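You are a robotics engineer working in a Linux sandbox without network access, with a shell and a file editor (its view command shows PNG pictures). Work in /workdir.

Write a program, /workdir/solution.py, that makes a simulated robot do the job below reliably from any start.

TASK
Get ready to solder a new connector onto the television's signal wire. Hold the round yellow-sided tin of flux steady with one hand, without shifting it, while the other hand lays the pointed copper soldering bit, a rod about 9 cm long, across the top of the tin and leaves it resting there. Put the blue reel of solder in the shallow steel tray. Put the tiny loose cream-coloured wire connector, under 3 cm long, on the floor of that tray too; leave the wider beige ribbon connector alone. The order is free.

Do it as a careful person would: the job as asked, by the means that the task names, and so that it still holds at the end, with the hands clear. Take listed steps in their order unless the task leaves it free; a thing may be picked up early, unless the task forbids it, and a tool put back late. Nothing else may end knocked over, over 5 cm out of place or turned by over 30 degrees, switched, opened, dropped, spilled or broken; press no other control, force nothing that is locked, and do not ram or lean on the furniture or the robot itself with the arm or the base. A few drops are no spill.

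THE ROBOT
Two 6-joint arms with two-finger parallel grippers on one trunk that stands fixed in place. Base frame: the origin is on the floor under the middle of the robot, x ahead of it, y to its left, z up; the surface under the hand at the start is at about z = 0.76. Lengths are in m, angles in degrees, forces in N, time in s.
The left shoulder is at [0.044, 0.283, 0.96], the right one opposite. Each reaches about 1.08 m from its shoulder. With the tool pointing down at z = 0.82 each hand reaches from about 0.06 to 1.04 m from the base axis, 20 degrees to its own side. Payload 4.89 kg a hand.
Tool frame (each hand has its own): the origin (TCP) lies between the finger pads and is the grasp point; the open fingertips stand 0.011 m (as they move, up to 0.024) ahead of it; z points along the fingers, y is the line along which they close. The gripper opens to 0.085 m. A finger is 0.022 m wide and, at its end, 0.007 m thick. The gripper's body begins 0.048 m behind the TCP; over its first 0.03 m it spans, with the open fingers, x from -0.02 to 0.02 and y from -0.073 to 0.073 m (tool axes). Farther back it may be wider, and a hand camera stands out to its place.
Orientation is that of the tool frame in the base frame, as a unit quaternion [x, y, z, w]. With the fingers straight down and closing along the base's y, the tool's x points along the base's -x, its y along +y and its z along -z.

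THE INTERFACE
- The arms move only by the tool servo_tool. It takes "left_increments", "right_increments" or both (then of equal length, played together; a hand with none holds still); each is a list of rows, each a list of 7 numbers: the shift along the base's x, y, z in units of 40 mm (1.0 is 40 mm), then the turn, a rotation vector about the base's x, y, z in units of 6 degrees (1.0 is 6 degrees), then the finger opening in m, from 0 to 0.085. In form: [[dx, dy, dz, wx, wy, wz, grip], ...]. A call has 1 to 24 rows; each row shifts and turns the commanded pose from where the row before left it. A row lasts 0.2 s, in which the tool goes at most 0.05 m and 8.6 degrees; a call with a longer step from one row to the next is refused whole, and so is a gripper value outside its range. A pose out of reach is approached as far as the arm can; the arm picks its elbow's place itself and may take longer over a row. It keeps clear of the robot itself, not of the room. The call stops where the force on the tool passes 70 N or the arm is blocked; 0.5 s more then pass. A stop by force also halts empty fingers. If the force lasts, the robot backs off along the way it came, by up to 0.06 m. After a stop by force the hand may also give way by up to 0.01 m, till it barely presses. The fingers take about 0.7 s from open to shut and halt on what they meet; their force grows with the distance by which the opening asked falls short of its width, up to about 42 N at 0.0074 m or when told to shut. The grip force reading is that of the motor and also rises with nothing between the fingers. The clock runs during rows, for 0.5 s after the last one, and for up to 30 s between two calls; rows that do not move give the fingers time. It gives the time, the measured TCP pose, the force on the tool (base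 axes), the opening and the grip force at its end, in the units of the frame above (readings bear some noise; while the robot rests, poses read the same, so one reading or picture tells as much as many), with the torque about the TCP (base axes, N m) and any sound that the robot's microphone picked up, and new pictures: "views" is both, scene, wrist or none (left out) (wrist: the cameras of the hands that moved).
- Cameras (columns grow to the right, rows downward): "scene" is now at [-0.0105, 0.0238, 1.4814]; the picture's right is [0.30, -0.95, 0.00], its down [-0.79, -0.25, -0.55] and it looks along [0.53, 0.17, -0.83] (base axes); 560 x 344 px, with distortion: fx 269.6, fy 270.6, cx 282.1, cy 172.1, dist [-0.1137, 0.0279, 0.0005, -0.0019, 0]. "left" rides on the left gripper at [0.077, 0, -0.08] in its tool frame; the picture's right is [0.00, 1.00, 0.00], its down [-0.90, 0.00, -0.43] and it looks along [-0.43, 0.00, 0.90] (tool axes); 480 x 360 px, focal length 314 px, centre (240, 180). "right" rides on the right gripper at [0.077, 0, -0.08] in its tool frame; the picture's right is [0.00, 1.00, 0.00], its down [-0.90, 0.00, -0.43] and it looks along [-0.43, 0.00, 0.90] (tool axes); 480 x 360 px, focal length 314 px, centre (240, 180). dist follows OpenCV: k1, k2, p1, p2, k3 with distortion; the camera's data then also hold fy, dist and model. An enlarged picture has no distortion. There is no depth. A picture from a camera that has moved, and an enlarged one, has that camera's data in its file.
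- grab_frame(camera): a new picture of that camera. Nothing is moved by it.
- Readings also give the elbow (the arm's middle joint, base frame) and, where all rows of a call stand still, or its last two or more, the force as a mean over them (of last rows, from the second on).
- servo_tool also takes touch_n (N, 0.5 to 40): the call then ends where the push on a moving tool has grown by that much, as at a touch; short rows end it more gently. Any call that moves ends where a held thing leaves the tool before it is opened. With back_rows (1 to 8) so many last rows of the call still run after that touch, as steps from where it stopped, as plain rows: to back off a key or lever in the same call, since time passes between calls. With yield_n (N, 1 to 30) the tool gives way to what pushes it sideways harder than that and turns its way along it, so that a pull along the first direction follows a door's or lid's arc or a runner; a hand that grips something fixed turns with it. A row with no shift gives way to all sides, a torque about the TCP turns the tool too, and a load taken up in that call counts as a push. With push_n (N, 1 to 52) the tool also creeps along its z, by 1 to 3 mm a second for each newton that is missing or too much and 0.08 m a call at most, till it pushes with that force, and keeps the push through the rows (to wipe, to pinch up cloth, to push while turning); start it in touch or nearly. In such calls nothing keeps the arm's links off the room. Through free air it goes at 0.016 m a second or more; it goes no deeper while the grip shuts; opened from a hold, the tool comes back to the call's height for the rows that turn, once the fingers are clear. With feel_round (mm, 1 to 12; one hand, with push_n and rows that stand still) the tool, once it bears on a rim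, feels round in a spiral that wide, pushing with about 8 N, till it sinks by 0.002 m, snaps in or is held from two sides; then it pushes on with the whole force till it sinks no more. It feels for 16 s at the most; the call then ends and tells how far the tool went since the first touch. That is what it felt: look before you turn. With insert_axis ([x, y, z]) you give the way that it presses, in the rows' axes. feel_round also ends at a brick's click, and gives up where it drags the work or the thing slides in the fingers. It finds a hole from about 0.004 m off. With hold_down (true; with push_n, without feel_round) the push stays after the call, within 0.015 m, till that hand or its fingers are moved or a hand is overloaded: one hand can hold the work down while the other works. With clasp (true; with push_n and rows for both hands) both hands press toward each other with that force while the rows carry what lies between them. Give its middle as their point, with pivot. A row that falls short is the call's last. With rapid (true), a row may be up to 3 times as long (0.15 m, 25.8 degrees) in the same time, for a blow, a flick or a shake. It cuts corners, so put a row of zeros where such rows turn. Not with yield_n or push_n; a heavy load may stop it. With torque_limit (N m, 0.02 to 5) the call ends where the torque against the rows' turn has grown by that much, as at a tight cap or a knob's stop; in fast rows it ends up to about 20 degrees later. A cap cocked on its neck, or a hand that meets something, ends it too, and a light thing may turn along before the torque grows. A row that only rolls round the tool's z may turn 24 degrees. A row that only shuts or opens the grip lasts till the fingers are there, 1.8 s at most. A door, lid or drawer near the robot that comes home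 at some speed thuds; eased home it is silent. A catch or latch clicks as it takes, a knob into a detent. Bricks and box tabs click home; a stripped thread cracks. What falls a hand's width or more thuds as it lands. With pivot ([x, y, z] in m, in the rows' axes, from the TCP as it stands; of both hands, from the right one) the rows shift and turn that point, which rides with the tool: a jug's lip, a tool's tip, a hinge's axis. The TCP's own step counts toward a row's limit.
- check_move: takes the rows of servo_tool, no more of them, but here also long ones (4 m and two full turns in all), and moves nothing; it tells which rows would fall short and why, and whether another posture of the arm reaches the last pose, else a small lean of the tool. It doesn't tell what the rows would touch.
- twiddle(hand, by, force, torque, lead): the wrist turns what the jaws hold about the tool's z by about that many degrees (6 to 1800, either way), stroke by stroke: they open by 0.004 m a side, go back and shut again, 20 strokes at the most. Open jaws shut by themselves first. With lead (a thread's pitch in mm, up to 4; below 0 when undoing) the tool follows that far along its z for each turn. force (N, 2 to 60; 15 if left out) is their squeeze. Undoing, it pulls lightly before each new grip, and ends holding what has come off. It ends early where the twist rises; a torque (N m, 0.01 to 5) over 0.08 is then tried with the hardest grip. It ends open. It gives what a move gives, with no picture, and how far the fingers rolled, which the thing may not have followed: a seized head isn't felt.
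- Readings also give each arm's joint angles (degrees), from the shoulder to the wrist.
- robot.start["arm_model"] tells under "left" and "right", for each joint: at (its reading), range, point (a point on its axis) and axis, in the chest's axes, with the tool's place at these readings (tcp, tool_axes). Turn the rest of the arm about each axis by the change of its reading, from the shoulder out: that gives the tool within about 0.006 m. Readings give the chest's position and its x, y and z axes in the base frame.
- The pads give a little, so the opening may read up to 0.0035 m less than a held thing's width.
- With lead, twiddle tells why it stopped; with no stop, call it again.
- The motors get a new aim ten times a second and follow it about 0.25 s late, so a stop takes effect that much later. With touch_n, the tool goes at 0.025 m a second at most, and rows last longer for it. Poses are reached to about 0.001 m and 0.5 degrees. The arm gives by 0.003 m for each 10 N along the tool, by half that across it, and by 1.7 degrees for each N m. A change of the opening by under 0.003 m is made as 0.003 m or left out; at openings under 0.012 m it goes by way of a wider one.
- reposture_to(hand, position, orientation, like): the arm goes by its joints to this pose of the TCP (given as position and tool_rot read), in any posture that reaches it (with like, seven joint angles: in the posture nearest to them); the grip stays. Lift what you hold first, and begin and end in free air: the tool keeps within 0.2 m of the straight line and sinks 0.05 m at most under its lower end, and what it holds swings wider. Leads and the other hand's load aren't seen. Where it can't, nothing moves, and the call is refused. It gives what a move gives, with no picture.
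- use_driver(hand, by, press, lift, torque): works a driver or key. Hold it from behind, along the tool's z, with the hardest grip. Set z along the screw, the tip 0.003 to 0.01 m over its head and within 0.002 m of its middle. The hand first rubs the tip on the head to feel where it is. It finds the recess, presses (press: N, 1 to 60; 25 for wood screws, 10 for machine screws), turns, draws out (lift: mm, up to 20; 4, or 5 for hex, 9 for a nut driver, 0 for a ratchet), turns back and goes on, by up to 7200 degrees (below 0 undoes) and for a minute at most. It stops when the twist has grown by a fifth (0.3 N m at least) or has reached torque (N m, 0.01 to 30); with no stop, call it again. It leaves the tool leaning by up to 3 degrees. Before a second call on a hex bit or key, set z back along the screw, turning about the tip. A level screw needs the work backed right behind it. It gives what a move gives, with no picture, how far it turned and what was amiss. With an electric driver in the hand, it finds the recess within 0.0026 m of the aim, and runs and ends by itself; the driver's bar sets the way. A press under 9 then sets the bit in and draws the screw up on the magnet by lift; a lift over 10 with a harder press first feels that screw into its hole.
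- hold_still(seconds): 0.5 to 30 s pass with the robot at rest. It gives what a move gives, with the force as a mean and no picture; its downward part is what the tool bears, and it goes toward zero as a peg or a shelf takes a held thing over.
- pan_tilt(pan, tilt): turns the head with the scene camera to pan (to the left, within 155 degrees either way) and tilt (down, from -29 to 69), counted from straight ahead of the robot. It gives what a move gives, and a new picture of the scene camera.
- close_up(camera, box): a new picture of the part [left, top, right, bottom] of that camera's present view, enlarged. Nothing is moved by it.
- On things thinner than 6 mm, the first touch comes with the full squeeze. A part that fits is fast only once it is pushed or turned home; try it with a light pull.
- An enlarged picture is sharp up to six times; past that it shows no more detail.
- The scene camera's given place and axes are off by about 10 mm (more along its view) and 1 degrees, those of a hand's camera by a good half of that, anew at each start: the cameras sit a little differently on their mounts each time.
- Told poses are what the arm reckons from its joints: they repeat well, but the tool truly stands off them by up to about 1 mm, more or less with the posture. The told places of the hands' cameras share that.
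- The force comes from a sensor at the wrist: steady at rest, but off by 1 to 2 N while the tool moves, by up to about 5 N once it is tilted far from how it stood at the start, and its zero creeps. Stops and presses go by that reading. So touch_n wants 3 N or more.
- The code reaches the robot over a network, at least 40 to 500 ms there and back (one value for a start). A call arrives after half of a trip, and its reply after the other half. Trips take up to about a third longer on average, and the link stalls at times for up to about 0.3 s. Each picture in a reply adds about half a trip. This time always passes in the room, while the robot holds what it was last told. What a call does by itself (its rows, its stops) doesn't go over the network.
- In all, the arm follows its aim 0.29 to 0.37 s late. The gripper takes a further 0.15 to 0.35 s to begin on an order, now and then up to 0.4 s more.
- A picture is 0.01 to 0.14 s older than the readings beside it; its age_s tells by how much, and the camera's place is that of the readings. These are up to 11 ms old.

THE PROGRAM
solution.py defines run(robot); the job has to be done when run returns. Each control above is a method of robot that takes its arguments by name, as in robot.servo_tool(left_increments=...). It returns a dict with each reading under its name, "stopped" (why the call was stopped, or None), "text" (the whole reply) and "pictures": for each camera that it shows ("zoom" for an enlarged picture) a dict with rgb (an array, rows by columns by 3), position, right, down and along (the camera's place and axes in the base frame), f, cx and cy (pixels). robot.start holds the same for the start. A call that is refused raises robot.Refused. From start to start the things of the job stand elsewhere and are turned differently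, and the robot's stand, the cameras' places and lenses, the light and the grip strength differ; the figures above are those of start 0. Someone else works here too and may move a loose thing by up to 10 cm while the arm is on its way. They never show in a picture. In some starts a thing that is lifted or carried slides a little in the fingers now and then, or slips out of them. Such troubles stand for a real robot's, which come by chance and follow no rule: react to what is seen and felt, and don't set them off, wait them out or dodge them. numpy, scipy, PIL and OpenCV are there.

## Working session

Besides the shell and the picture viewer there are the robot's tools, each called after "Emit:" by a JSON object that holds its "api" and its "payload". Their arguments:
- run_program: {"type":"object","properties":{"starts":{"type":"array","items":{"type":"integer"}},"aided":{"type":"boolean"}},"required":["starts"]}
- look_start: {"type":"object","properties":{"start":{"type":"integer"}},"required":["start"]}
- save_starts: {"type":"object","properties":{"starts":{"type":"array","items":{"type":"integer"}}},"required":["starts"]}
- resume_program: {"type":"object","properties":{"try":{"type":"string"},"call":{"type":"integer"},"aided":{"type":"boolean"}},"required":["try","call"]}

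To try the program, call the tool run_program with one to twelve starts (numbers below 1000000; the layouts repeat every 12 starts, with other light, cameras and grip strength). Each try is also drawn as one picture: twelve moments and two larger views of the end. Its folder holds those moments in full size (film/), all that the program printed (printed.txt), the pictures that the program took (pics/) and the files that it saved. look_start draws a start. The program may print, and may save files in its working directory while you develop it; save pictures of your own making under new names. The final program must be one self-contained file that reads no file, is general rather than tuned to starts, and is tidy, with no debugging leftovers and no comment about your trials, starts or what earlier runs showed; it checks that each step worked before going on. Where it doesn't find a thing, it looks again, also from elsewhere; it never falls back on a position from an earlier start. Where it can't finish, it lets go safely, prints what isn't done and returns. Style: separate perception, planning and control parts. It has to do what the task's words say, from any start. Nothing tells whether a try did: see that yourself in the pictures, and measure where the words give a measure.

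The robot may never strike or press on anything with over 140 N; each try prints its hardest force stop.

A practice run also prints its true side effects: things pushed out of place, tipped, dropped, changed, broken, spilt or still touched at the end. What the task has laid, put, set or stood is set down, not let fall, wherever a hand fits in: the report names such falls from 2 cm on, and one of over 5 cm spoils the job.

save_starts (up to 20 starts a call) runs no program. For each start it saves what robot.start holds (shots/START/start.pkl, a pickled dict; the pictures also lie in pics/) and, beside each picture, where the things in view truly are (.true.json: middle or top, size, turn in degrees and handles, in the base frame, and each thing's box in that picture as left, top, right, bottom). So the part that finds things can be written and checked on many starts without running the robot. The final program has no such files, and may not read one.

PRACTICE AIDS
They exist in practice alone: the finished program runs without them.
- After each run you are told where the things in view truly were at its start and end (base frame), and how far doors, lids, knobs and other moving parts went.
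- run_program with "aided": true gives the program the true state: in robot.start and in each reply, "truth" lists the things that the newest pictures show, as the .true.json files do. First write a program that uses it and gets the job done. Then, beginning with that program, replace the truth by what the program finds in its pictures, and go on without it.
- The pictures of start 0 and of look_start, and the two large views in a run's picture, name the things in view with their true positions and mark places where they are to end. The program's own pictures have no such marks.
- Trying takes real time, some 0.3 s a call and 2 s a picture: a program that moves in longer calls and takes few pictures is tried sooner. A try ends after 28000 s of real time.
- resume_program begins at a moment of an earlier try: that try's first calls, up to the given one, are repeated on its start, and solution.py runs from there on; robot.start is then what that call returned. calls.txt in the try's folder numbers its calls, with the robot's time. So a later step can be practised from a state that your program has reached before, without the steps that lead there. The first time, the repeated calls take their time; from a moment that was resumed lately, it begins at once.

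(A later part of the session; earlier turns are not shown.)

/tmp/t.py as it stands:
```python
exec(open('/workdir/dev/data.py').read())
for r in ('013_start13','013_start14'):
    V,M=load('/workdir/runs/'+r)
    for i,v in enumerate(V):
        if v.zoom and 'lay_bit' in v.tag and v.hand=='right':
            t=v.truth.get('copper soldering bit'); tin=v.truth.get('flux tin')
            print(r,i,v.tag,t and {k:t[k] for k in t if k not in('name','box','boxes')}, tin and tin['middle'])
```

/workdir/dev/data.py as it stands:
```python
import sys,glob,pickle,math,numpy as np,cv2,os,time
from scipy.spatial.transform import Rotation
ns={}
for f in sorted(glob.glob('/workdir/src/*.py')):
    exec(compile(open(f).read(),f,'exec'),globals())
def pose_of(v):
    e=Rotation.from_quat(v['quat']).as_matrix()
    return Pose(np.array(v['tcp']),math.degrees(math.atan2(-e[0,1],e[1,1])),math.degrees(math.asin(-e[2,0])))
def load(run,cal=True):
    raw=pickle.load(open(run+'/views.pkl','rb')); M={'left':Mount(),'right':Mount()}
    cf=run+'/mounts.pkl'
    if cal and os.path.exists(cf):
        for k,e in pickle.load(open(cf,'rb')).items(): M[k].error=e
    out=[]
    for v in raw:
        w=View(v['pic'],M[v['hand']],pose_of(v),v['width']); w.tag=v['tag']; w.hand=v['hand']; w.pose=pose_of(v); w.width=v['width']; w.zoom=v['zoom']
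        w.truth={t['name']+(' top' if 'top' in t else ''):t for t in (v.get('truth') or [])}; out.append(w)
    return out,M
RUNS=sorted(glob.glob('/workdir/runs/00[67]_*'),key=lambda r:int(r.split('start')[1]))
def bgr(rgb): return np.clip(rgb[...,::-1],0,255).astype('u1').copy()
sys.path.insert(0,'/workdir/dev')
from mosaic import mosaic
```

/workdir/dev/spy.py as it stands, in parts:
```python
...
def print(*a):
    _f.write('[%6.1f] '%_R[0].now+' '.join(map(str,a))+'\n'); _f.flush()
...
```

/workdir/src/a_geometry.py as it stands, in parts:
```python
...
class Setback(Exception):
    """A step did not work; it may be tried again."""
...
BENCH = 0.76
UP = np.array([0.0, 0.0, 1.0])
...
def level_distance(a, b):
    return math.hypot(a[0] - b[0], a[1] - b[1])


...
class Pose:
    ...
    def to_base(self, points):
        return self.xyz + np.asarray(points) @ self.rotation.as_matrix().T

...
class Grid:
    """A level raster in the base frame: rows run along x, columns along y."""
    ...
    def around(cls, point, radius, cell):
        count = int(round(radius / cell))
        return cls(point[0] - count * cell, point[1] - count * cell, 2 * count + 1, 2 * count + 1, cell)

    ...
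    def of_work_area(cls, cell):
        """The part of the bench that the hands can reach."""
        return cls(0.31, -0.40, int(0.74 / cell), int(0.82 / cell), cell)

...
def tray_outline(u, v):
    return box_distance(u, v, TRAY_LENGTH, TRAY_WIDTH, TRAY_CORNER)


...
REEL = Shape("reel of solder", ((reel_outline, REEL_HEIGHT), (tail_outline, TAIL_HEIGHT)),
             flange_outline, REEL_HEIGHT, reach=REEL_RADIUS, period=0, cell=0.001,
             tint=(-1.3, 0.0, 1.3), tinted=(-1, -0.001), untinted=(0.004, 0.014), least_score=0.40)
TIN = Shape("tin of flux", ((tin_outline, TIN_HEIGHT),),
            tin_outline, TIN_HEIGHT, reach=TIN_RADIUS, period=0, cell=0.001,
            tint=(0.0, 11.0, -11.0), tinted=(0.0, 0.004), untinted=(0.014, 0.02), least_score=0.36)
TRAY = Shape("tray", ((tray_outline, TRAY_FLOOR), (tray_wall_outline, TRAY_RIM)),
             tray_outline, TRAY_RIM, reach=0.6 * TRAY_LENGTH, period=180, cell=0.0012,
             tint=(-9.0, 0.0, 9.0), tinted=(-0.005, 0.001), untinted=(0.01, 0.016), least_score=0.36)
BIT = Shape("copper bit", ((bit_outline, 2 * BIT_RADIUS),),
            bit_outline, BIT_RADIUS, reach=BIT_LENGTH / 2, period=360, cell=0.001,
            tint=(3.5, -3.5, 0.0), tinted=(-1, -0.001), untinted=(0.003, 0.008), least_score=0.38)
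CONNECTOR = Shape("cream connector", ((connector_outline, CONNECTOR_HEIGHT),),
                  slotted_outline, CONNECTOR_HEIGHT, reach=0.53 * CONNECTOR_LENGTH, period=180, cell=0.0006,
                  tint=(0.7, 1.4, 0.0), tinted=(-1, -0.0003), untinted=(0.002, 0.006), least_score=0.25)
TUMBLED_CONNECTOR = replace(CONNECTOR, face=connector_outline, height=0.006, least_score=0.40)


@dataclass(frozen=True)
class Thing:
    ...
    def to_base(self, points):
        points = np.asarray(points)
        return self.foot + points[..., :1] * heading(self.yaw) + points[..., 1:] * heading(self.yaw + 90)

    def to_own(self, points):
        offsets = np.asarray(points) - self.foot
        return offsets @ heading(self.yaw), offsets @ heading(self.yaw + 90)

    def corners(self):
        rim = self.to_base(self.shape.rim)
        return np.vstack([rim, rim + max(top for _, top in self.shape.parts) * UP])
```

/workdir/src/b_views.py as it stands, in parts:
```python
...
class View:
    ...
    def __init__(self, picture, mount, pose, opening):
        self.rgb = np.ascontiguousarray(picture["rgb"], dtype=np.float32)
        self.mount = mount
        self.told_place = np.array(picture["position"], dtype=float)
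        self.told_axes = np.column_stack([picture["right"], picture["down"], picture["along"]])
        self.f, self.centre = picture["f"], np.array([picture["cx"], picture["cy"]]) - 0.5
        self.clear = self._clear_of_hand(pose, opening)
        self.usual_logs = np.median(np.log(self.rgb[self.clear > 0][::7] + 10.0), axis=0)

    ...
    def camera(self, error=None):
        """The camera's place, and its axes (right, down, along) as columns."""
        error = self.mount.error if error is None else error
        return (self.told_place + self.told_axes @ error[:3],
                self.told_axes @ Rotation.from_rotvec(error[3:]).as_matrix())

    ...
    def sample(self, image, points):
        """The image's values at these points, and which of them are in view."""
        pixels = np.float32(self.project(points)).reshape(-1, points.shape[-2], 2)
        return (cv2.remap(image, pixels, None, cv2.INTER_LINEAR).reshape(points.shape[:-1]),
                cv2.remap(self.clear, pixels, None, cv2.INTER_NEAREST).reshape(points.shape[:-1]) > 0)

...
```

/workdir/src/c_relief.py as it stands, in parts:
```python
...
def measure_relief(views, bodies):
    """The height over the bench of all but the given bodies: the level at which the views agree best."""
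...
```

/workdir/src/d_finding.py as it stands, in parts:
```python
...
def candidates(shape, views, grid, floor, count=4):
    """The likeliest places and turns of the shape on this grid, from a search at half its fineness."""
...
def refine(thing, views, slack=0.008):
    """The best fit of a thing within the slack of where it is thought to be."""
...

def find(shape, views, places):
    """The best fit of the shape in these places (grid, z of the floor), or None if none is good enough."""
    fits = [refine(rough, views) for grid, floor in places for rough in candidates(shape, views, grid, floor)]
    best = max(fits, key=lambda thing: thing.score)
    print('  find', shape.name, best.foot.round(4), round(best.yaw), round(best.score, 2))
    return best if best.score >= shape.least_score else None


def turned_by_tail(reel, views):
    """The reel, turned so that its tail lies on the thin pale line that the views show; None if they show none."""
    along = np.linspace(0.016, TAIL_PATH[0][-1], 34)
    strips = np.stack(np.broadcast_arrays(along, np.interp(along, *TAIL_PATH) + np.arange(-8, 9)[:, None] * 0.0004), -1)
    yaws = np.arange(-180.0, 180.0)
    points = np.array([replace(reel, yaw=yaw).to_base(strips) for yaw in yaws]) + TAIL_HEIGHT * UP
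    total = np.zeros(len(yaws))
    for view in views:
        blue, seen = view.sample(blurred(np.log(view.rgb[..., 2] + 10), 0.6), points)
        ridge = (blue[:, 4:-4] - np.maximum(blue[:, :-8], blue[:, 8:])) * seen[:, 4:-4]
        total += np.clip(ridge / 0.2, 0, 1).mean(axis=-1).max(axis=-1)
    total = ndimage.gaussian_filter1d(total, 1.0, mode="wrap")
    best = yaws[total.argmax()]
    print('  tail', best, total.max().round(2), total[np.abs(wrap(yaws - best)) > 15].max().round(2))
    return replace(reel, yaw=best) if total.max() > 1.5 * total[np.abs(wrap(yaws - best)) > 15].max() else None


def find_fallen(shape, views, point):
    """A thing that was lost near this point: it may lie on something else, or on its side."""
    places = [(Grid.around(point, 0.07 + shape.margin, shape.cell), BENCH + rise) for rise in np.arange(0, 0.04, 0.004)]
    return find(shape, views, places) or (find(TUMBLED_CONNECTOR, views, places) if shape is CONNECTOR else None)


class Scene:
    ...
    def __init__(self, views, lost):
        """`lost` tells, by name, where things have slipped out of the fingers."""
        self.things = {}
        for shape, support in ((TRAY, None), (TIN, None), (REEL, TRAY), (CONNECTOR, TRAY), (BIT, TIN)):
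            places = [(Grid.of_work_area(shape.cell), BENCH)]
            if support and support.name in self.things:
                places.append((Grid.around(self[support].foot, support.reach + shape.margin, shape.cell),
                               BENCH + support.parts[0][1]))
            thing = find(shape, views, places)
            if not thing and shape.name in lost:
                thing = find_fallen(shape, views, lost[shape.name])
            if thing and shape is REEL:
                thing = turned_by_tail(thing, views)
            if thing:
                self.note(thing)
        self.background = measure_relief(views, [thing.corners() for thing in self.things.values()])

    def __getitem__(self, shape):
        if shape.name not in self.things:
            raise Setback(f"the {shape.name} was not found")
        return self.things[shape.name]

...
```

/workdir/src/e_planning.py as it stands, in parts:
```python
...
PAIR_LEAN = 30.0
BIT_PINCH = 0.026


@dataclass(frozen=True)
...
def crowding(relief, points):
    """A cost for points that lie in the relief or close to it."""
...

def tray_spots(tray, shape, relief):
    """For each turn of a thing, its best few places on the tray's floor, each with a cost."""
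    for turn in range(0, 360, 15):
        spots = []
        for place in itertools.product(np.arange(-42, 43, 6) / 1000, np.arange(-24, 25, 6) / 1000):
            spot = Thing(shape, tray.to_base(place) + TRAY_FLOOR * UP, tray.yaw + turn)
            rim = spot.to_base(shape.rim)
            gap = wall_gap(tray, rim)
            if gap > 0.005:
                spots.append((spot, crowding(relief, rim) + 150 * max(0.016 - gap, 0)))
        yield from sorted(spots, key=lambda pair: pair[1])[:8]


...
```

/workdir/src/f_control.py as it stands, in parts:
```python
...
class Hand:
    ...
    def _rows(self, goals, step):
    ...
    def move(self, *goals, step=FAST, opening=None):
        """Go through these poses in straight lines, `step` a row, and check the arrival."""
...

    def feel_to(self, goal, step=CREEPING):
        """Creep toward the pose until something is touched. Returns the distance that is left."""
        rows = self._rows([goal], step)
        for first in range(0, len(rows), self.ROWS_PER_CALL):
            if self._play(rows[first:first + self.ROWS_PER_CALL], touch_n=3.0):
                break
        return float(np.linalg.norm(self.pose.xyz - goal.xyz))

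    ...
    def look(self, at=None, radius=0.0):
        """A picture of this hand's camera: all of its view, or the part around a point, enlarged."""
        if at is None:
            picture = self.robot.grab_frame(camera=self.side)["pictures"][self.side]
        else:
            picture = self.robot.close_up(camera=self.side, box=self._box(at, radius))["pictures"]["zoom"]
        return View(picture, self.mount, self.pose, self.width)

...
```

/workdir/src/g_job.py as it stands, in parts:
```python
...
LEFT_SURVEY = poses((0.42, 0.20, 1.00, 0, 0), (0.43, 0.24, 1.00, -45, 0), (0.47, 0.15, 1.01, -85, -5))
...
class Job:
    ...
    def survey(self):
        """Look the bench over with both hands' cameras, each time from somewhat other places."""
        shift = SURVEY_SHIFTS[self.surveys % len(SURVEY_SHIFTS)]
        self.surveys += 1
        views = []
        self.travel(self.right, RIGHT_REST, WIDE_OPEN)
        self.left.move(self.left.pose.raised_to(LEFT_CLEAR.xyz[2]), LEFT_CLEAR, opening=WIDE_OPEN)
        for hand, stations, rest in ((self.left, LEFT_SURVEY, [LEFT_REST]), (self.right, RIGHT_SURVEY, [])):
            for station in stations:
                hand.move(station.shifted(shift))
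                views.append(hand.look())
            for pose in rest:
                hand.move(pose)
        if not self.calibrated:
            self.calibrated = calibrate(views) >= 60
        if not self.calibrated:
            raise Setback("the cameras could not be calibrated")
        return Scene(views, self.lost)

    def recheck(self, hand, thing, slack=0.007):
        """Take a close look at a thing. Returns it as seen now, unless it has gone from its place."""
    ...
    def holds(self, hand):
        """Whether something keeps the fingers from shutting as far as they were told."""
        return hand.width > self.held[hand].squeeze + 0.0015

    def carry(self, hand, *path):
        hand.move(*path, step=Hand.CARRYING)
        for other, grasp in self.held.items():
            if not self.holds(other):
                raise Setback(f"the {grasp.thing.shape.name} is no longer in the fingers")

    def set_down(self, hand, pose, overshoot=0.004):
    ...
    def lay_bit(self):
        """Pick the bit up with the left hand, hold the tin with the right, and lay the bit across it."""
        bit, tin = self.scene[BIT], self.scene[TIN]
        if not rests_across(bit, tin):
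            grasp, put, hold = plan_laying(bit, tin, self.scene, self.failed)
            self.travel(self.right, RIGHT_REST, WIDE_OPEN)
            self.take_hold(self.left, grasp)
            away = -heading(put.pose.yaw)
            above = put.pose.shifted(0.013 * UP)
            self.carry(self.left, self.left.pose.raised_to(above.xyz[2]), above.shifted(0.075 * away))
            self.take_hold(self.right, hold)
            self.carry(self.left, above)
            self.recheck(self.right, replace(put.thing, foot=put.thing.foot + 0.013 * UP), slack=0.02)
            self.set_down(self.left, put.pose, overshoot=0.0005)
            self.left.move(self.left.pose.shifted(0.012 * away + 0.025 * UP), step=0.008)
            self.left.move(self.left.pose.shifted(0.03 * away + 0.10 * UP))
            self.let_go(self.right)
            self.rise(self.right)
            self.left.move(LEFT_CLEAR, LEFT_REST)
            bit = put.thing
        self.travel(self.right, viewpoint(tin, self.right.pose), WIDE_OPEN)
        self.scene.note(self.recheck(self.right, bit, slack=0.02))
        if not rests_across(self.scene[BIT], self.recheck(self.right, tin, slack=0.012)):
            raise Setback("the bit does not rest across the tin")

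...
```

```bash
cd /workdir && sed -i "s/tin and tin\['middle'\]/''/" /tmp/t.py && python3 /tmp/t.py | cut -c1-330
```

```text
013_start13 38 lay_bit/take_hold/recheck {'centre': [0.486, 0.185, 0.794], 'size': [0.093, 0.011, 0.01], 'yaw': -91.0, 'tilt': 0, 'foot_top_z': [0.79, 0.799]} 
013_start13 39 lay_bit/take_hold/recheck {'centre': [0.486, 0.185, 0.794], 'size': [0.093, 0.011, 0.01], 'yaw': -91.0, 'tilt': 0, 'foot_top_z': [0.79, 0.799]} 
013_start13 40 attempt/lay_bit/recheck {'centre': [0.487, 0.109, 0.794], 'size': [0.093, 0.011, 0.01], 'yaw': -91.0, 'tilt': 0, 'foot_top_z': [0.789, 0.799]} 
013_start13 55 lay_bit/take_hold/recheck {'centre': [0.487, 0.186, 0.794], 'size': [0.093, 0.011, 0.01], 'yaw': -89.0, 'tilt': 0, 'foot_top_z': [0.79, 0.799]} 
013_start13 56 lay_bit/take_hold/recheck {'centre': [0.487, 0.185, 0.794], 'size': [0.093, 0.011, 0.01], 'yaw': -89.0, 'tilt': 0, 'foot_top_z': [0.79, 0.799]} 
013_start13 57 attempt/lay_bit/recheck {'centre': [0.487, 0.109, 0.794], 'size': [0.093, 0.011, 0.01], 'yaw': -89.0, 'tilt': 1, 'foot_top_z': [0.789, 0.799]} 
013_start13 72 lay_bit/take_hold/recheck {'centre': [0.485, 0.185, 0.794], 'size': [0.093, 0.011, 0.01], 'yaw': -90.0, 'tilt': 0, 'foot_top_z': [0.789, 0.799]} 
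013_start13 73 lay_bit/take_hold/recheck {'centre': [0.485, 0.185, 0.794], 'size': [0.093, 0.011, 0.01], 'yaw': -90.0, 'tilt': 0, 'foot_top_z': [0.789, 0.799]} 
013_start13 74 attempt/lay_bit/recheck {'centre': [0.486, 0.109, 0.795], 'size': [0.093, 0.011, 0.01], 'yaw': -90.0, 'tilt': 0, 'foot_top_z': [0.79, 0.8]} 
013_start13 89 lay_bit/take_hold/recheck {'centre': [0.486, 0.185, 0.796], 'size': [0.093, 0.011, 0.01], 'yaw': -89.0, 'tilt': 180, 'foot_top_z': [0.791, 0.801]} 
013_start13 90 lay_bit/take_hold/recheck {'centre': [0.486, 0.185, 0.796], 'size': [0.093, 0.011, 0.01], 'yaw': -89.0, 'tilt': 180, 'foot_top_z': [0.791, 0.801]} 
013_start13 91 attempt/lay_bit/recheck {'centre': [0.485, 0.11, 0.795], 'size': [0.093, 0.011, 0.01], 'yaw': -89.0, 'tilt': 179, 'foot_top_z': [0.79, 0.8]} 
013_start13 106 lay_bit/take_hold/recheck {'centre': [0.486, 0.185, 0.795], 'size': [0.093, 0.011, 0.01], 'yaw': -88.0, 'tilt': 179, 'foot_top_z': [0.79, 0.801]} 
013_start13 107 lay_bit/take_hold/recheck {'centre': [0.486, 0.185, 0.795], 'size': [0.093, 0.011, 0.01], 'yaw': -89.0, 'tilt': 179, 'foot_top_z': [0.79, 0.801]} 
013_start13 108 attempt/lay_bit/recheck {'centre': [0.486, 0.11, 0.795], 'size': [0.093, 0.011, 0.01], 'yaw': -89.0, 'tilt': 180, 'foot_top_z': [0.79, 0.8]} 
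013_start14 38 lay_bit/take_hold/recheck {'centre': [0.481, 0.102, 0.795], 'size': [0.093, 0.011, 0.01], 'yaw': -91.0, 'tilt': 1, 'foot_top_z': [0.79, 0.8]} 
013_start14 39 lay_bit/take_hold/recheck {'centre': [0.481, 0.102, 0.795], 'size': [0.093, 0.011, 0.01], 'yaw': -91.0, 'tilt': 1, 'foot_top_z': [0.79, 0.8]} 
013_start14 40 attempt/lay_bit/recheck {'centre': [0.481, 0.026, 0.795], 'size': [0.093, 0.011, 0.01], 'yaw': -90.0, 'tilt': 1, 'foot_top_z': [0.79, 0.8]} 
013_start14 55 lay_bit/take_hold/recheck {'centre': [0.48, 0.102, 0.794], 'size': [0.093, 0.011, 0.01], 'yaw': -90.0, 'tilt': 0, 'foot_top_z': [0.789, 0.799]} 
013_start14 56 lay_bit/take_hold/recheck {'centre': [0.48, 0.102, 0.794], 'size': [0.093, 0.011, 0.01], 'yaw': -90.0, 'tilt': 0, 'foot_top_z': [0.789, 0.799]} 
013_start14 57 attempt/lay_bit/recheck {'centre': [0.481, 0.027, 0.794], 'size': [0.093, 0.011, 0.01], 'yaw': -90.0, 'tilt': 0, 'foot_top_z': [0.789, 0.799]} 
013_start14 86 lay_bit/take_hold/recheck {'centre': [0.482, 0.102, 0.793], 'size': [0.093, 0.011, 0.01], 'yaw': -90.0, 'tilt': 3, 'foot_top_z': [0.786, 0.801]} 
013_start14 87 lay_bit/take_hold/recheck {'centre': [0.482, 0.102, 0.793], 'size': [0.093, 0.011, 0.01], 'yaw': -90.0, 'tilt': 3, 'foot_top_z': [0.786, 0.801]} 
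013_start14 88 attempt/lay_bit/recheck {'centre': [0.482, 0.027, 0.793], 'size': [0.093, 0.011, 0.01], 'yaw': -89.0, 'tilt': 3, 'foot_top_z': [0.786, 0.801]} 
013_start14 103 lay_bit/take_hold/recheck {'centre': [0.483, 0.102, 0.795], 'size': [0.093, 0.011, 0.01], 'yaw': -88.0, 'tilt': 1, 'foot_top_z': [0.789, 0.8]} 
013_start14 104 lay_bit/take_hold/recheck {'centre': [0.483, 0.102, 0.795], 'size': [0.093, 0.011, 0.01], 'yaw': -88.0, 'tilt': 1, 'foot_top_z': [0.789, 0.8]} 
013_start14 105 attempt/lay_bit/recheck {'centre': [0.482, 0.027, 0.796], 'size': [0.093, 0.011, 0.01], 'yaw': -89.0, 'tilt': 1, 'foot_top_z': [0.791, 0.801]} 
013_start14 120 lay_bit/take_hold/recheck {'centre': [0.481, 0.102, 0.795], 'size': [0.093, 0.011, 0.01], 'yaw': -90.0, 'tilt': 1, 'foot_top_z': [0.789, 0.8]} 
013_start14 121 lay_bit/take_hold/recheck {'centre': [0.481, 0.101, 0.794], 'size': [0.093, 0.011, 0.01], 'yaw': -90.0, 'tilt': 1, 'foot_top_z': [0.789, 0.8]} 
013_start14 122 attempt/lay_bit/recheck {'centre': [0.481, 0.027, 0.794], 'size': [0.093, 0.011, 0.01], 'yaw': -90.0, 'tilt': 0, 'foot_top_z': [0.789, 0.799]} 
```

```bash
cd /workdir && python3 - <<'EOF'
import re
def sub(f,a,b):
    s=open(f).read(); assert s.count(a)==1,(f,a,s.count(a)); open(f,'w').write(s.replace(a,b))
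d='src/d_finding.py'; s=open(d).read()
i=s.index('def find(shape'); j=s.index('def turned_by_tail')
s=s[:i]+'''def best_fits(shape, views, places):
    """The fits of the shape in these places (grid, z of the floor) that are worth a look, the best first."""
    fits = [refine(rough, views) for grid, floor in places for rough in candidates(shape, views, grid, floor)]
    kept = []
    for fit in sorted(fits, key=lambda thing: -thing.score):
        if fit.score > shape.least_score / 3 and all(level_distance(fit.foot, other.foot) > 0.01 for other in kept):
            kept.append(fit)
    return kept[:4]


def suspects(shape, views, support, lost_at):
    """Where a thing may be: on the bench, on its support, or near the point at which it left the
    fingers; there it may lie on something else, or on its side."""
    places = [(Grid.of_work_area(shape.cell), BENCH)]
    if support:
        places.append((Grid.around(support.foot, support.shape.reach + shape.margin, shape.cell),
                       support.foot[2] + support.shape.parts[0][1]))
    yield from best_fits(shape, views, places)
    if lost_at is not None:
        grid = Grid.around(lost_at, 0.07 + shape.margin, shape.cell)
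        for form in (shape, *FALLEN_FORMS.get(shape.name, ())):
            yield from best_fits(form, views, [(grid, BENCH + rise) for rise in np.arange(0, 0.04, 0.004)])


def vantages(thing, views, count=3):
    """The poses of those views that show the thing best: nearest to straight from above."""
    def slant(view):
        place = view.camera()[0]
        return level_distance(place, thing.foot) / (place[2] - thing.foot[2])

    showing = [view for view in views if view.sample(view.clear, thing.corners())[1].all()]
    return [view.pose for view in sorted(showing, key=slant)[:count]]


'''+s[j:]
i=s.index('def find_fallen'); j=s.index('    def __getitem__')
s=s[:i]+'''def recognised(thing, views):
    """The thing, if these views leave no doubt about it; else None."""
    print('  suspect', thing.shape.name, thing.foot.round(4), round(thing.yaw), round(thing.score, 2), len(views))
    if thing.score < thing.shape.least_score:
        return None
    return turned_by_tail(thing, views) if thing.shape is REEL else thing


class Scene:
    """What a survey shows: the things of the job, by name, and the relief of everything else."""

    def __init__(self, views, things):
        self.things = things
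        self.background = measure_relief(views, [thing.corners() for thing in things.values()])

'''+s[j:]
open(d,'w').write(s)
sub('src/b_views.py','        self.mount = mount\n','        self.mount, self.pose = mount, pose\n')
sub('src/a_geometry.py','untinted=(0.002, 0.006), least_score=0.25)','untinted=(0.002, 0.006), least_score=0.34)')
sub('src/a_geometry.py','height=0.006, least_score=0.40)\n','height=0.006, least_score=0.40)\nFALLEN_FORMS = {CONNECTOR.name: (TUMBLED_CONNECTOR,)}\n')
g='src/g_job.py'
sub(g,'''        return Scene(views, self.lost)
''','''        things = {}
        for shape, support in ((TRAY, None), (TIN, None), (REEL, TRAY), (CONNECTOR, TRAY), (BIT, TIN)):
            for suspect in suspects(shape, views, support and things.get(support.name), self.lost.get(shape.name)):
                thing = recognised(suspect, views) or self.inspect(suspect, views[len(LEFT_SURVEY):])
                if thing:
                    things[shape.name] = thing
                    break
        return Scene(views, things)

    def inspect(self, suspect, views):
        """Look at a doubtful thing in enlarged pictures, from where some of these views were taken."""
        shape, close = suspect.shape, []
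        for pose in vantages(suspect, views):
            self.right.move(pose)
            close.append(self.right.look(suspect.foot + shape.height * UP, shape.margin + 0.025))
        return recognised(refine(suspect, close), close)
''')
sub(g,'''            self.carry(self.left, above)
            self.recheck(self.right, replace(put.thing, foot=put.thing.foot + 0.013 * UP), slack=0.02)
''','''            if self.left.feel_to(above, force=5.0) > 0.003:
                raise Setback("the bit met something on its way over the tin")
            self.check_holds()
''')
sub(g,'''    def carry(self, hand, *path):
        hand.move(*path, step=Hand.CARRYING)
        for other, grasp in self.held.items():
            if not self.holds(other):
                raise Setback(f"the {grasp.thing.shape.name} is no longer in the fingers")
''','''    def check_holds(self):
        for hand, grasp in self.held.items():
            if not self.holds(hand):
                raise Setback(f"the {grasp.thing.shape.name} is no longer in the fingers")

    def carry(self, hand, *path):
        hand.move(*path, step=Hand.CARRYING)
        self.check_holds()
''')
f='src/f_control.py'
sub(f,'def feel_to(self, goal, step=CREEPING):','def feel_to(self, goal, force=3.0):')
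sub(f,'rows = self._rows([goal], step)','rows = self._rows([goal], self.CREEPING)')
sub(f,'touch_n=3.0','touch_n=force')
e='src/e_planning.py'
sub(e,'''def tray_spots(tray, shape, relief):
    """For each turn of a thing, its best few places on the tray's floor, each with a cost."""
    for turn in range(0, 360, 15):
        spots = []
        for place in itertools.product(np.arange(-42, 43, 6) / 1000, np.arange(-24, 25, 6) / 1000):
''','''def room_beside(thing, tray):
    """The radius of the largest free circle that this thing leaves on the tray's floor."""
    u, v = thing.to_own(tray.to_base(TRAY_PLACES))
    return np.min([-tray_outline(*TRAY_PLACES.T), *(outline(u, v) for outline, _ in thing.shape.parts)], axis=0).max()


def tray_spots(tray, shape, relief):
    """For each turn of a thing, its best few places on the tray's floor, each with a cost."""
    for turn in range(0, 360, 15):
        spots = []
        for place in TRAY_PLACES:
''')
sub(e,'''                spots.append((spot, crowding(relief, rim) + 150 * max(0.016 - gap, 0)))
''','''                tightness = max(0.016 - gap, 0) + max(0.029 - room_beside(spot, tray), 0)
                spots.append((spot, crowding(relief, rim) + 150 * tightness))
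''')
sub(e,'BIT_PINCH = 0.026\n','BIT_PINCH = 0.026\nTRAY_PLACES = np.array(list(itertools.product(range(-42, 43, 6), range(-24, 25, 6)))) / 1000\n')
EOF
dev/build.sh dev; cat dev/plantest.py
```

```text
1248 solution.py
exec(open('/workdir/dev/data.py').read())
ims=[]
def show(relief,g,op=None):
    G=Grid.around(g.thing.foot,0.075,0.0005); H=relief.top(G.points(0),0.0)-BENCH
    im=cv2.applyColorMap(np.clip(np.sqrt(np.maximum(H,0)/0.12)*255,0,255).astype('u1'),cv2.COLORMAP_TURBO)
    im[np.abs(g.thing.shape.parts[0][0](*g.thing.to_own(G.points(0))))<0.0004]=(0,255,255)
    P=g.pose.to_base(hand_points(op or g.opening,g.width)); d=relief.top(P,0.003)-0.001-P[:,2]
    for p,dd in zip(P,d):
        if p[2]<0.785 or dd>0:
            r,c=G.nearest(p); cv2.circle(im,(int(c),int(r)),1,(0,0,255) if dd>0 else (255,255,255),-1)
    cv2.putText(im,'%.1f %.1f'%(crowding(relief,P),strain(g.pose.shifted(0.1*UP),'right')),(3,14),0,0.5,(255,255,255),1)
    ims.append(im)
SH={s.name:s for s in (REEL,TIN,TRAY,BIT,CONNECTOR)}
def scene_of(run,k=0):
    cf=run+'/scene%d.pkl'%k
    if os.path.exists(cf):
        th,H=pickle.load(open(cf,'rb')); S=Scene.__new__(Scene); S.things={k:Thing(SH[k],*v) for k,v in th.items()}; S.background=Relief(H)
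    else:
        V,M=load(run); V=[v for v in V if not v.zoom]; S=Scene(V[12*k:12*k+12],{}); pickle.dump(({k:(v.foot,v.yaw,v.score) for k,v in S.things.items()},S.background.tops),open(cf,'wb'))
    return S
if __name__=='__main__':
  for run in sys.argv[1:]:
    S=scene_of(*((run.split(':')[0],int(run.split(':')[1])) if ':' in run else (run,))); tray=S[TRAY]
    for sh,gr in ((REEL,reel_grasps),(CONNECTOR,connector_grasps)):
        t=time.time(); thing=S[sh]; relief=S.obstacles(thing)
        g,p=plan_stowing(gr(thing),tray_spots(tray,sh,relief),relief,[]); show(relief,g); show(relief,p,release_opening(p)); plan_carry(relief,g,p,'right'); S.note(p.thing)
    a,b,c=plan_laying(S[BIT],S[TIN],S,[]); relief=S.obstacles(S[BIT],S[TIN]); show(relief,c); show(relief,b)
  mosaic(ims,'view/m.png',6,301,301)
```

Emit:
{"api": "run_program", "payload": {"starts": [12,13,14,15,16,17], "aided": true}}

```text
start 12: the program ran to its end; ended at 168 s after 88 calls; force stops 0; side effects: none; picture: runs/014_start12/film.png
truly, at the start (base frame, m): flux tin middle [0.483, 0.061, 0.769], turned -108.0 degrees; copper soldering bit middle [0.46, 0.168, 0.765], turned -90.0 degrees; solder reel middle [0.69, 0.036, 0.773], turned 171.0 degrees; parts tray top [0.86, -0.17, 0.763], turned -95.0 degrees; cream wire connector middle [0.502, 0.12, 0.763], turned -180.0 degrees; anode lead middle [0.683, 0.32, 0.897]; opened television middle [0.644, 0.408, 0.926], turned -57.0 degrees; neck board harness middle [0.566, 0.342, 0.874]; yoke harness middle [0.652, 0.367, 0.867]; TV main board middle [0.647, 0.294, 0.807], turned -57.0 degrees; tester switch middle [0.687, -0.135, 0.795], turned to -10.0 degrees (shut -10.0, open 10.0); AV line tester middle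 [0.7, -0.17, 0.777], turned -86.0 degrees; red speaker wire middle [0.544, 0.487, 0.781]; disc capacitor middle [0.562, -0.184, 0.762], turned -70.0 degrees; heat sink middle [0.566, -0.276, 0.775], turned -40.0 degrees; screw middle [0.589, -0.126, 0.762], turned 130.0 degrees
truly, at the end (base frame, m): flux tin middle [0.481, 0.061, 0.769], turned -108.0 degrees; copper soldering bit middle [0.482, 0.058, 0.782], turned -90.0 degrees; solder reel middle [0.858, -0.169, 0.777], turned 84.0 degrees; cream wire connector middle [0.873, -0.142, 0.767], turned -110.0 degrees; AV jack board middle [0.443, -0.012, 0.772], turned -7.0 degrees; resistor middle [0.506, -0.02, 0.761], turned 20.0 degrees; resistor middle [0.536, -0.037, 0.761], turned 40.0 degrees; screw middle [0.552, -0.04, 0.762], turned -175.0 degrees; white signal wire middle [0.562, 0.089, 0.765]; screw middle [0.503, -0.091, 0.762], turned 165.0 degrees; disc capacitor middle [0.527, -0.087, 0.762], turned -140.0 degrees; white phono plug middle [0.433, -0.113, 0.766], turned -14.0 degrees; screw middle [0.587, -0.081, 0.762], turned -120.0 degrees; grey phono plug middle [0.435, -0.14, 0.766], turned -37.0 degrees; disc capacitor middle [0.506, -0.152, 0.762], turned -20.0 degrees; pink high-voltage wire middle [0.597, 0.16, 0.766]
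truly, parts that move: tester switch turns from -10 (shut) to 10 (open) degrees: -10 at the start, -10 to -10 on the way, -10 at the end; middle socket switch turns from -10 (shut) to 10 (open) degrees: -10 at the start, -10 to -10 on the way, -10 at the end; near socket switch turns from -10 (shut) to 10 (open) degrees: -10 at the start, -10 to -10 on the way, -10 at the end; black test button slides from 0 (shut) to 1 (open) mm: -0 at the start, -0 to -0 on the way, -0 at the end; sprung battery contact slides from 0 (shut) to 4 (open) mm: -0 at the start, -0 to -0 on the way, -0 at the end; bench drawer slides from 0 (shut) to 330 (open) mm: 216 at the start, 216 to 216 on the way, 216 at the end; red slider slides from 0 (shut) to 12 (open) mm: -0 at the start, -0 to -0 on the way, -0 at the end

start 13: the program ran to its end; ended at 261 s after 122 calls; force stops 0; side effects: none; picture: runs/014_start13/film.png
truly, at the start (base frame, m): flux tin middle [0.487, 0.11, 0.769], turned -144.0 degrees; copper soldering bit middle [0.46, 0.218, 0.765], turned -90.0 degrees; solder reel middle [0.704, 0.063, 0.773], turned -100.0 degrees; parts tray top [0.86, -0.12, 0.763], turned -95.0 degrees; cream wire connector middle [0.416, 0.116, 0.763], turned 44.0 degrees; red slider middle [0.496, -0.145, 0.774], slid to -0.0 (shut 0.0, open 0.012); screw middle [0.556, -0.095, 0.762], turned 100.0 degrees; disc capacitor middle [0.545, -0.123, 0.762], turned -150.0 degrees; anode lead middle [0.683, 0.37, 0.897]; disc capacitor middle [0.528, -0.115, 0.762], turned 180.0 degrees; screw middle [0.52, -0.103, 0.762], turned 131.0 degrees; disc capacitor middle [0.562, -0.134, 0.762], turned -70.0 degrees; disc capacitor middle [0.529, -0.129, 0.762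], turned 157.0 degrees; black jumper wire middle [0.542, -0.128, 0.761]; disc capacitor middle [0.506, -0.102, 0.762], turned -20.0 degrees; screw middle [0.589, -0.076, 0.762], turned 130.0 degrees
truly, at the end (base frame, m): flux tin middle [0.488, 0.11, 0.769], turned -144.0 degrees; copper soldering bit middle [0.489, 0.109, 0.782], turned -92.0 degrees; solder reel middle [0.862, -0.124, 0.777], turned -92.0 degrees; cream wire connector middle [0.847, -0.15, 0.767], turned 55.0 degrees; AV jack board middle [0.443, 0.038, 0.772], turned -7.0 degrees; resistor middle [0.506, 0.03, 0.761], turned 20.0 degrees; screw middle [0.5, -0.01, 0.762], turned -165.0 degrees; resistor middle [0.536, 0.013, 0.761], turned 40.0 degrees; screw middle [0.552, 0.01, 0.762], turned -175.0 degrees; white signal wire middle [0.562, 0.139, 0.765]; screw middle [0.503, -0.041, 0.762], turned 165.0 degrees; disc capacitor middle [0.527, -0.037, 0.762], turned -140.0 degrees; white phono plug middle [0.433, -0.063, 0.766], turned -14.0 degrees; screw middle [0.564, -0.032, 0.762], turned 160.0 degrees; screw middle [0.587, -0.031, 0.762], turned -120.0 degrees; disc capacitor middle [0.501, -0.083, 0.762], turned -81.0 degrees
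truly, parts that move: red slider slides from 0 (shut) to 12 (open) mm: -0 at the start, -0 to -0 on the way, -0 at the end; far socket switch turns from -10 (shut) to 10 (open) degrees: -10 at the start, -10 to -10 on the way, -10 at the end; middle socket switch turns from -10 (shut) to 10 (open) degrees: -10 at the start, -10 to -10 on the way, -10 at the end; tester switch turns from -10 (shut) to 10 (open) degrees: -10 at the start, -10 to -10 on the way, -10 at the end; black test button slides from 0 (shut) to 1 (open) mm: -0 at the start, -0 to -0 on the way, -0 at the end; sprung battery contact slides from 0 (shut) to 4 (open) mm: -0 at the start, -0 to -0 on the way, -0 at the end; bench drawer slides from 0 (shut) to 330 (open) mm: 216 at the start, 216 to 216 on the way, 216 at the end; orange mute key slides from 0 (shut) to 1 (open) mm: -0 at the start, -0 to -0 on the way, -0 at the end

start 14: the program ran to its end; ended at 289 s after 173 calls; force stops 0; side effects: none; picture: runs/014_start14/film.png
truly, at the start (base frame, m): flux tin middle [0.481, 0.026, 0.77], turned -14.0 degrees; copper soldering bit middle [0.46, 0.118, 0.765], turned -90.0 degrees; solder reel middle [0.673, -0.029, 0.773], turned 104.0 degrees; parts tray top [0.86, -0.22, 0.763], turned -95.0 degrees; cream wire connector middle [0.596, -0.006, 0.763], turned 90.0 degrees; anode lead middle [0.683, 0.27, 0.897]; neck board harness middle [0.566, 0.292, 0.874]; yoke harness middle [0.652, 0.317, 0.867]; TV main board middle [0.647, 0.244, 0.807], turned -57.0 degrees; opened television middle [0.644, 0.358, 0.926], turned -57.0 degrees; iron rest middle [0.73, -0.335, 0.782], turned -2.0 degrees; ribbon connector middle [0.591, 0.129, 0.769], turned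 -13.0 degrees; AV line tester middle [0.7, -0.22, 0.777], turned -86.0 degrees; tester switch middle [0.687, -0.185, 0.795], turned to -10.0 degrees (shut -10.0, open 10.0); pink high-voltage wire middle [0.597, 0.11, 0.766]; heat sink middle [0.566, -0.326, 0.775], turned -40.0 degrees
truly, at the end (base frame, m): flux tin middle [0.481, 0.027, 0.77], turned -14.0 degrees; copper soldering bit middle [0.481, 0.026, 0.783], turned -91.0 degrees; AV jack board middle [0.443, -0.062, 0.772], turned -7.0 degrees; resistor middle [0.506, -0.07, 0.761], turned 20.0 degrees; white signal wire middle [0.562, 0.039, 0.765]; screw middle [0.552, -0.09, 0.762], turned -175.0 degrees; disc capacitor middle [0.527, -0.137, 0.762], turned -140.0 degrees; white phono plug middle [0.433, -0.163, 0.766], turned -14.0 degrees; screw middle [0.587, -0.131, 0.762], turned -120.0 degrees; disc capacitor middle [0.501, -0.183, 0.762], turned -81.0 degrees; grey phono plug middle [0.435, -0.19, 0.766], turned -37.0 degrees; pink high-voltage wire middle [0.597, 0.11, 0.766]; ribbon connector middle [0.591, 0.129, 0.769], turned -13.0 degrees; relay middle [0.393, -0.079, 0.663], turned -115.0 degrees; bench drawer middle [0.394, 0.055, 0.662], slid to 0.216 (shut 0.0, open 0.33); film capacitor middle [0.386, 0.03, 0.659], turned -27.0 degrees
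truly, parts that move: tester switch turns from -10 (shut) to 10 (open) degrees: -10 at the start, -10 to -10 on the way, -10 at the end; middle socket switch turns from -10 (shut) to 10 (open) degrees: -10 at the start, -10 to -10 on the way, -10 at the end; far socket switch turns from -10 (shut) to 10 (open) degrees: -10 at the start, -10 to -10 on the way, -10 at the end; near socket switch turns from -10 (shut) to 10 (open) degrees: -10 at the start, -10 to -10 on the way, -10 at the end; black test button slides from 0 (shut) to 1 (open) mm: -0 at the start, -0 to -0 on the way, -0 at the end; sprung battery contact slides from 0 (shut) to 4 (open) mm: -0 at the start, -0 to -0 on the way, -0 at the end; red slider slides from 0 (shut) to 12 (open) mm: -0 at the start, -0 to -0 on the way, -0 at the end; bench drawer slides from 0 (shut) to 330 (open) mm: 216 at the start, 216 to 216 on the way, 216 at the end

start 15: the program ran to its end; ended at 406 s after 208 calls; force stops 0; side effects: none; picture: runs/014_start15/film.png
truly, at the start (base frame, m): flux tin middle [0.483, 0.061, 0.769], turned 31.0 degrees; copper soldering bit middle [0.46, 0.168, 0.765], turned -90.0 degrees; solder reel middle [0.703, 0.029, 0.773], turned 90.0 degrees; parts tray top [0.86, -0.17, 0.763], turned -95.0 degrees; anode lead middle [0.683, 0.32, 0.897]; yoke harness middle [0.652, 0.367, 0.867]; neck board harness middle [0.566, 0.342, 0.874]; opened television middle [0.644, 0.408, 0.926], turned -57.0 degrees; TV main board middle [0.647, 0.294, 0.807], turned -57.0 degrees; tester switch middle [0.687, -0.135, 0.795], turned to -10.0 degrees (shut -10.0, open 10.0); ribbon connector middle [0.591, 0.179, 0.769], turned -13.0 degrees; red speaker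 wire middle [0.544, 0.487, 0.781]; inner mains lead middle [0.659, 0.515, 0.775]; pink high-voltage wire middle [0.597, 0.16, 0.766]; AV line tester middle [0.7, -0.17, 0.777], turned -86.0 degrees; screw middle [0.589, -0.126, 0.762], turned 130.0 degrees
truly, at the end (base frame, m): flux tin middle [0.482, 0.061, 0.769], turned 30.0 degrees; copper soldering bit middle [0.482, 0.061, 0.782], turned -71.0 degrees; solder reel middle [0.897, -0.192, 0.777], turned 84.0 degrees; parts tray top [0.901, -0.194, 0.763], turned -96.0 degrees; cream wire connector middle [0.913, -0.166, 0.767], turned -110.0 degrees; AV jack board middle [0.443, -0.012, 0.772], turned -7.0 degrees; resistor middle [0.506, -0.02, 0.761], turned 20.0 degrees; resistor middle [0.536, -0.037, 0.761], turned 40.0 degrees; screw middle [0.552, -0.04, 0.762], turned -175.0 degrees; white signal wire middle [0.562, 0.089, 0.765]; disc capacitor middle [0.527, -0.087, 0.762], turned -140.0 degrees; white phono plug middle [0.433, -0.113, 0.766], turned -14.0 degrees; disc capacitor middle [0.501, -0.133, 0.762], turned -81.0 degrees; grey phono plug middle [0.435, -0.14, 0.766], turned -37.0 degrees; pink high-voltage wire middle [0.597, 0.16, 0.766]; ribbon connector middle [0.591, 0.179, 0.769], turned -13.0 degrees
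truly, parts that move: tester switch turns from -10 (shut) to 10 (open) degrees: -10 at the start, -10 to -10 on the way, -10 at the end; far socket switch turns from -10 (shut) to 10 (open) degrees: -10 at the start, -10 to -10 on the way, -10 at the end; black test button slides from 0 (shut) to 1 (open) mm: -0 at the start, -0 to -0 on the way, -0 at the end; sprung battery contact slides from 0 (shut) to 4 (open) mm: -0 at the start, -0 to -0 on the way, -0 at the end; red slider slides from 0 (shut) to 12 (open) mm: -0 at the start, -0 to -0 on the way, -0 at the end; near socket switch turns from -10 (shut) to 10 (open) degrees: -10 at the start, -10 to -10 on the way, -10 at the end; bench drawer slides from 0 (shut) to 330 (open) mm: 216 at the start, 216 to 216 on the way, 216 at the end; red power key slides from 0 (shut) to 1 (open) mm: -0 at the start, -0 to -0 on the way, -0 at the end

start 16: the program ran to its end; ended at 172 s after 88 calls; force stops 0; side effects: none; picture: runs/014_start16/film.png
truly, at the start (base frame, m): flux tin middle [0.504, 0.084, 0.769], turned 97.0 degrees; copper soldering bit middle [0.51, 0.168, 0.765], turned -90.0 degrees; solder reel middle [0.729, 0.024, 0.773], turned -154.0 degrees; parts tray top [0.91, -0.17, 0.763], turned -95.0 degrees; cream wire connector middle [0.579, 0.011, 0.763], turned -110.0 degrees; anode lead middle [0.733, 0.32, 0.897]; yoke harness middle [0.702, 0.367, 0.867]; opened television middle [0.694, 0.408, 0.926], turned -57.0 degrees; neck board harness middle [0.616, 0.342, 0.874]; black plug adapter middle [0.499, -0.336, 0.812], turned -30.0 degrees; far socket switch middle [0.555, -0.327, 0.798], turned to -10.0 degrees (shut -10.0, open 10.0); middle socket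 switch middle [0.517, -0.305, 0.798], turned to -10.0 degrees (shut -10.0, open 10.0); orange iron plug middle [0.466, -0.31, 0.808], turned -30.0 degrees; TV main board middle [0.697, 0.294, 0.807], turned -57.0 degrees; near socket switch middle [0.481, -0.284, 0.798], turned to -10.0 degrees (shut -10.0, open 10.0); soldering iron middle [0.55, -0.279, 0.773], turned -33.0 degrees
truly, at the end (base frame, m): flux tin middle [0.504, 0.084, 0.769], turned 97.0 degrees; copper soldering bit middle [0.504, 0.085, 0.782], turned -88.0 degrees; solder reel middle [0.911, -0.169, 0.777], turned 81.0 degrees; cream wire connector middle [0.922, -0.142, 0.767], turned -140.0 degrees; AV jack board middle [0.493, -0.013, 0.772], turned -7.0 degrees; resistor middle [0.556, -0.02, 0.761], turned 20.0 degrees; white signal wire middle [0.612, 0.089, 0.765]; white phono plug middle [0.483, -0.113, 0.766], turned -14.0 degrees; disc capacitor middle [0.577, -0.087, 0.762], turned -140.0 degrees; grey phono plug middle [0.485, -0.14, 0.766], turned -37.0 degrees; disc capacitor middle [0.551, -0.133, 0.762], turned -81.0 degrees; pink high-voltage wire middle [0.647, 0.16, 0.766]; bench drawer middle [0.444, 0.105, 0.662], slid to 0.216 (shut 0.0, open 0.33); film capacitor middle [0.436, 0.08, 0.659], turned -27.0 degrees; USB lead middle [0.363, -0.059, 0.709]; relay middle [0.443, -0.029, 0.663], turned -115.0 degrees
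truly, parts that move: far socket switch turns from -10 (shut) to 10 (open) degrees: -10 at the start, -10 to -10 on the way, -10 at the end; middle socket switch turns from -10 (shut) to 10 (open) degrees: -10 at the start, -10 to -10 on the way, -10 at the end; near socket switch turns from -10 (shut) to 10 (open) degrees: -10 at the start, -10 to -10 on the way, -10 at the end; red slider slides from 0 (shut) to 12 (open) mm: -0 at the start, -0 to -0 on the way, -0 at the end; tester switch turns from -10 (shut) to 10 (open) degrees: -10 at the start, -10 to -10 on the way, -10 at the end; black test button slides from 0 (shut) to 1 (open) mm: -0 at the start, -0 to -0 on the way, -0 at the end; sprung battery contact slides from 0 (shut) to 4 (open) mm: -0 at the start, -0 to -0 on the way, -0 at the end; bench drawer slides from 0 (shut) to 330 (open) mm: 216 at the start, 216 to 216 on the way, 216 at the end

start 17: the program ran to its end; ended at 157 s after 87 calls; force stops 0; side effects: none; picture: runs/014_start17/film.png
truly, at the start (base frame, m): flux tin middle [0.534, 0.058, 0.769], turned -128.0 degrees; copper soldering bit middle [0.51, 0.168, 0.765], turned -90.0 degrees; solder reel middle [0.74, 0.034, 0.773], turned 176.0 degrees; parts tray top [0.91, -0.17, 0.763], turned -95.0 degrees; cream wire connector middle [0.649, 0.018, 0.763], turned -37.0 degrees; neck board harness middle [0.616, 0.342, 0.874]; anode lead middle [0.733, 0.32, 0.897]; yoke harness middle [0.702, 0.367, 0.867]; red slider middle [0.546, -0.195, 0.774], slid to -0.0 (shut 0.0, open 0.012); slide switch middle [0.548, -0.196, 0.765], turned -4.0 degrees; screw middle [0.54, -0.135, 0.762], turned 145.0 degrees; disc capacitor middle [0.556,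 -0.152, 0.762], turned -20.0 degrees; disc capacitor middle [0.551, -0.133, 0.762], turned -81.0 degrees; screw middle [0.57, -0.153, 0.762], turned 131.0 degrees; disc capacitor middle [0.578, -0.166, 0.762], turned 180.0 degrees; grey phono plug middle [0.485, -0.14, 0.766], turned -37.0 degrees
truly, at the end (base frame, m): flux tin middle [0.533, 0.058, 0.769], turned -128.0 degrees; copper soldering bit middle [0.534, 0.057, 0.782], turned -89.0 degrees; solder reel middle [0.907, -0.169, 0.777], turned 85.0 degrees; cream wire connector middle [0.921, -0.144, 0.767], turned 70.0 degrees; AV jack board middle [0.493, -0.012, 0.772], turned -7.0 degrees; resistor middle [0.556, -0.02, 0.761], turned 20.0 degrees; resistor middle [0.586, -0.037, 0.761], turned 40.0 degrees; screw middle [0.602, -0.04, 0.762], turned -175.0 degrees; screw middle [0.553, -0.091, 0.762], turned 165.0 degrees; white signal wire middle [0.612, 0.089, 0.765]; disc capacitor middle [0.577, -0.087, 0.762], turned -140.0 degrees; white phono plug middle [0.483, -0.113, 0.766], turned -14.0 degrees; screw middle [0.571, -0.115, 0.762], turned -170.0 degrees; screw middle [0.637, -0.081, 0.762], turned -120.0 degrees; grey phono plug middle [0.485, -0.14, 0.766], turned -37.0 degrees; disc capacitor middle [0.556, -0.152, 0.762], turned -20.0 degrees
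truly, parts that move: red slider slides from 0 (shut) to 12 (open) mm: -0 at the start, -0 to -0 on the way, -0 at the end; middle socket switch turns from -10 (shut) to 10 (open) degrees: -10 at the start, -10 to -10 on the way, -10 at the end; near socket switch turns from -10 (shut) to 10 (open) degrees: -10 at the start, -10 to -10 on the way, -10 at the end; far socket switch turns from -10 (shut) to 10 (open) degrees: -10 at the start, -10 to -10 on the way, -10 at the end; black test button slides from 0 (shut) to 1 (open) mm: -0 at the start, -0 to -0 on the way, -0 at the end; tester switch turns from -10 (shut) to 10 (open) degrees: -10 at the start, -10 to -10 on the way, -10 at the end; sprung battery contact slides from 0 (shut) to 4 (open) mm: -0 at the start, -0 to -0 on the way, -0 at the end; bench drawer slides from 0 (shut) to 330 (open) mm: 216 at the start, 216 to 216 on the way, 216 at the end
```

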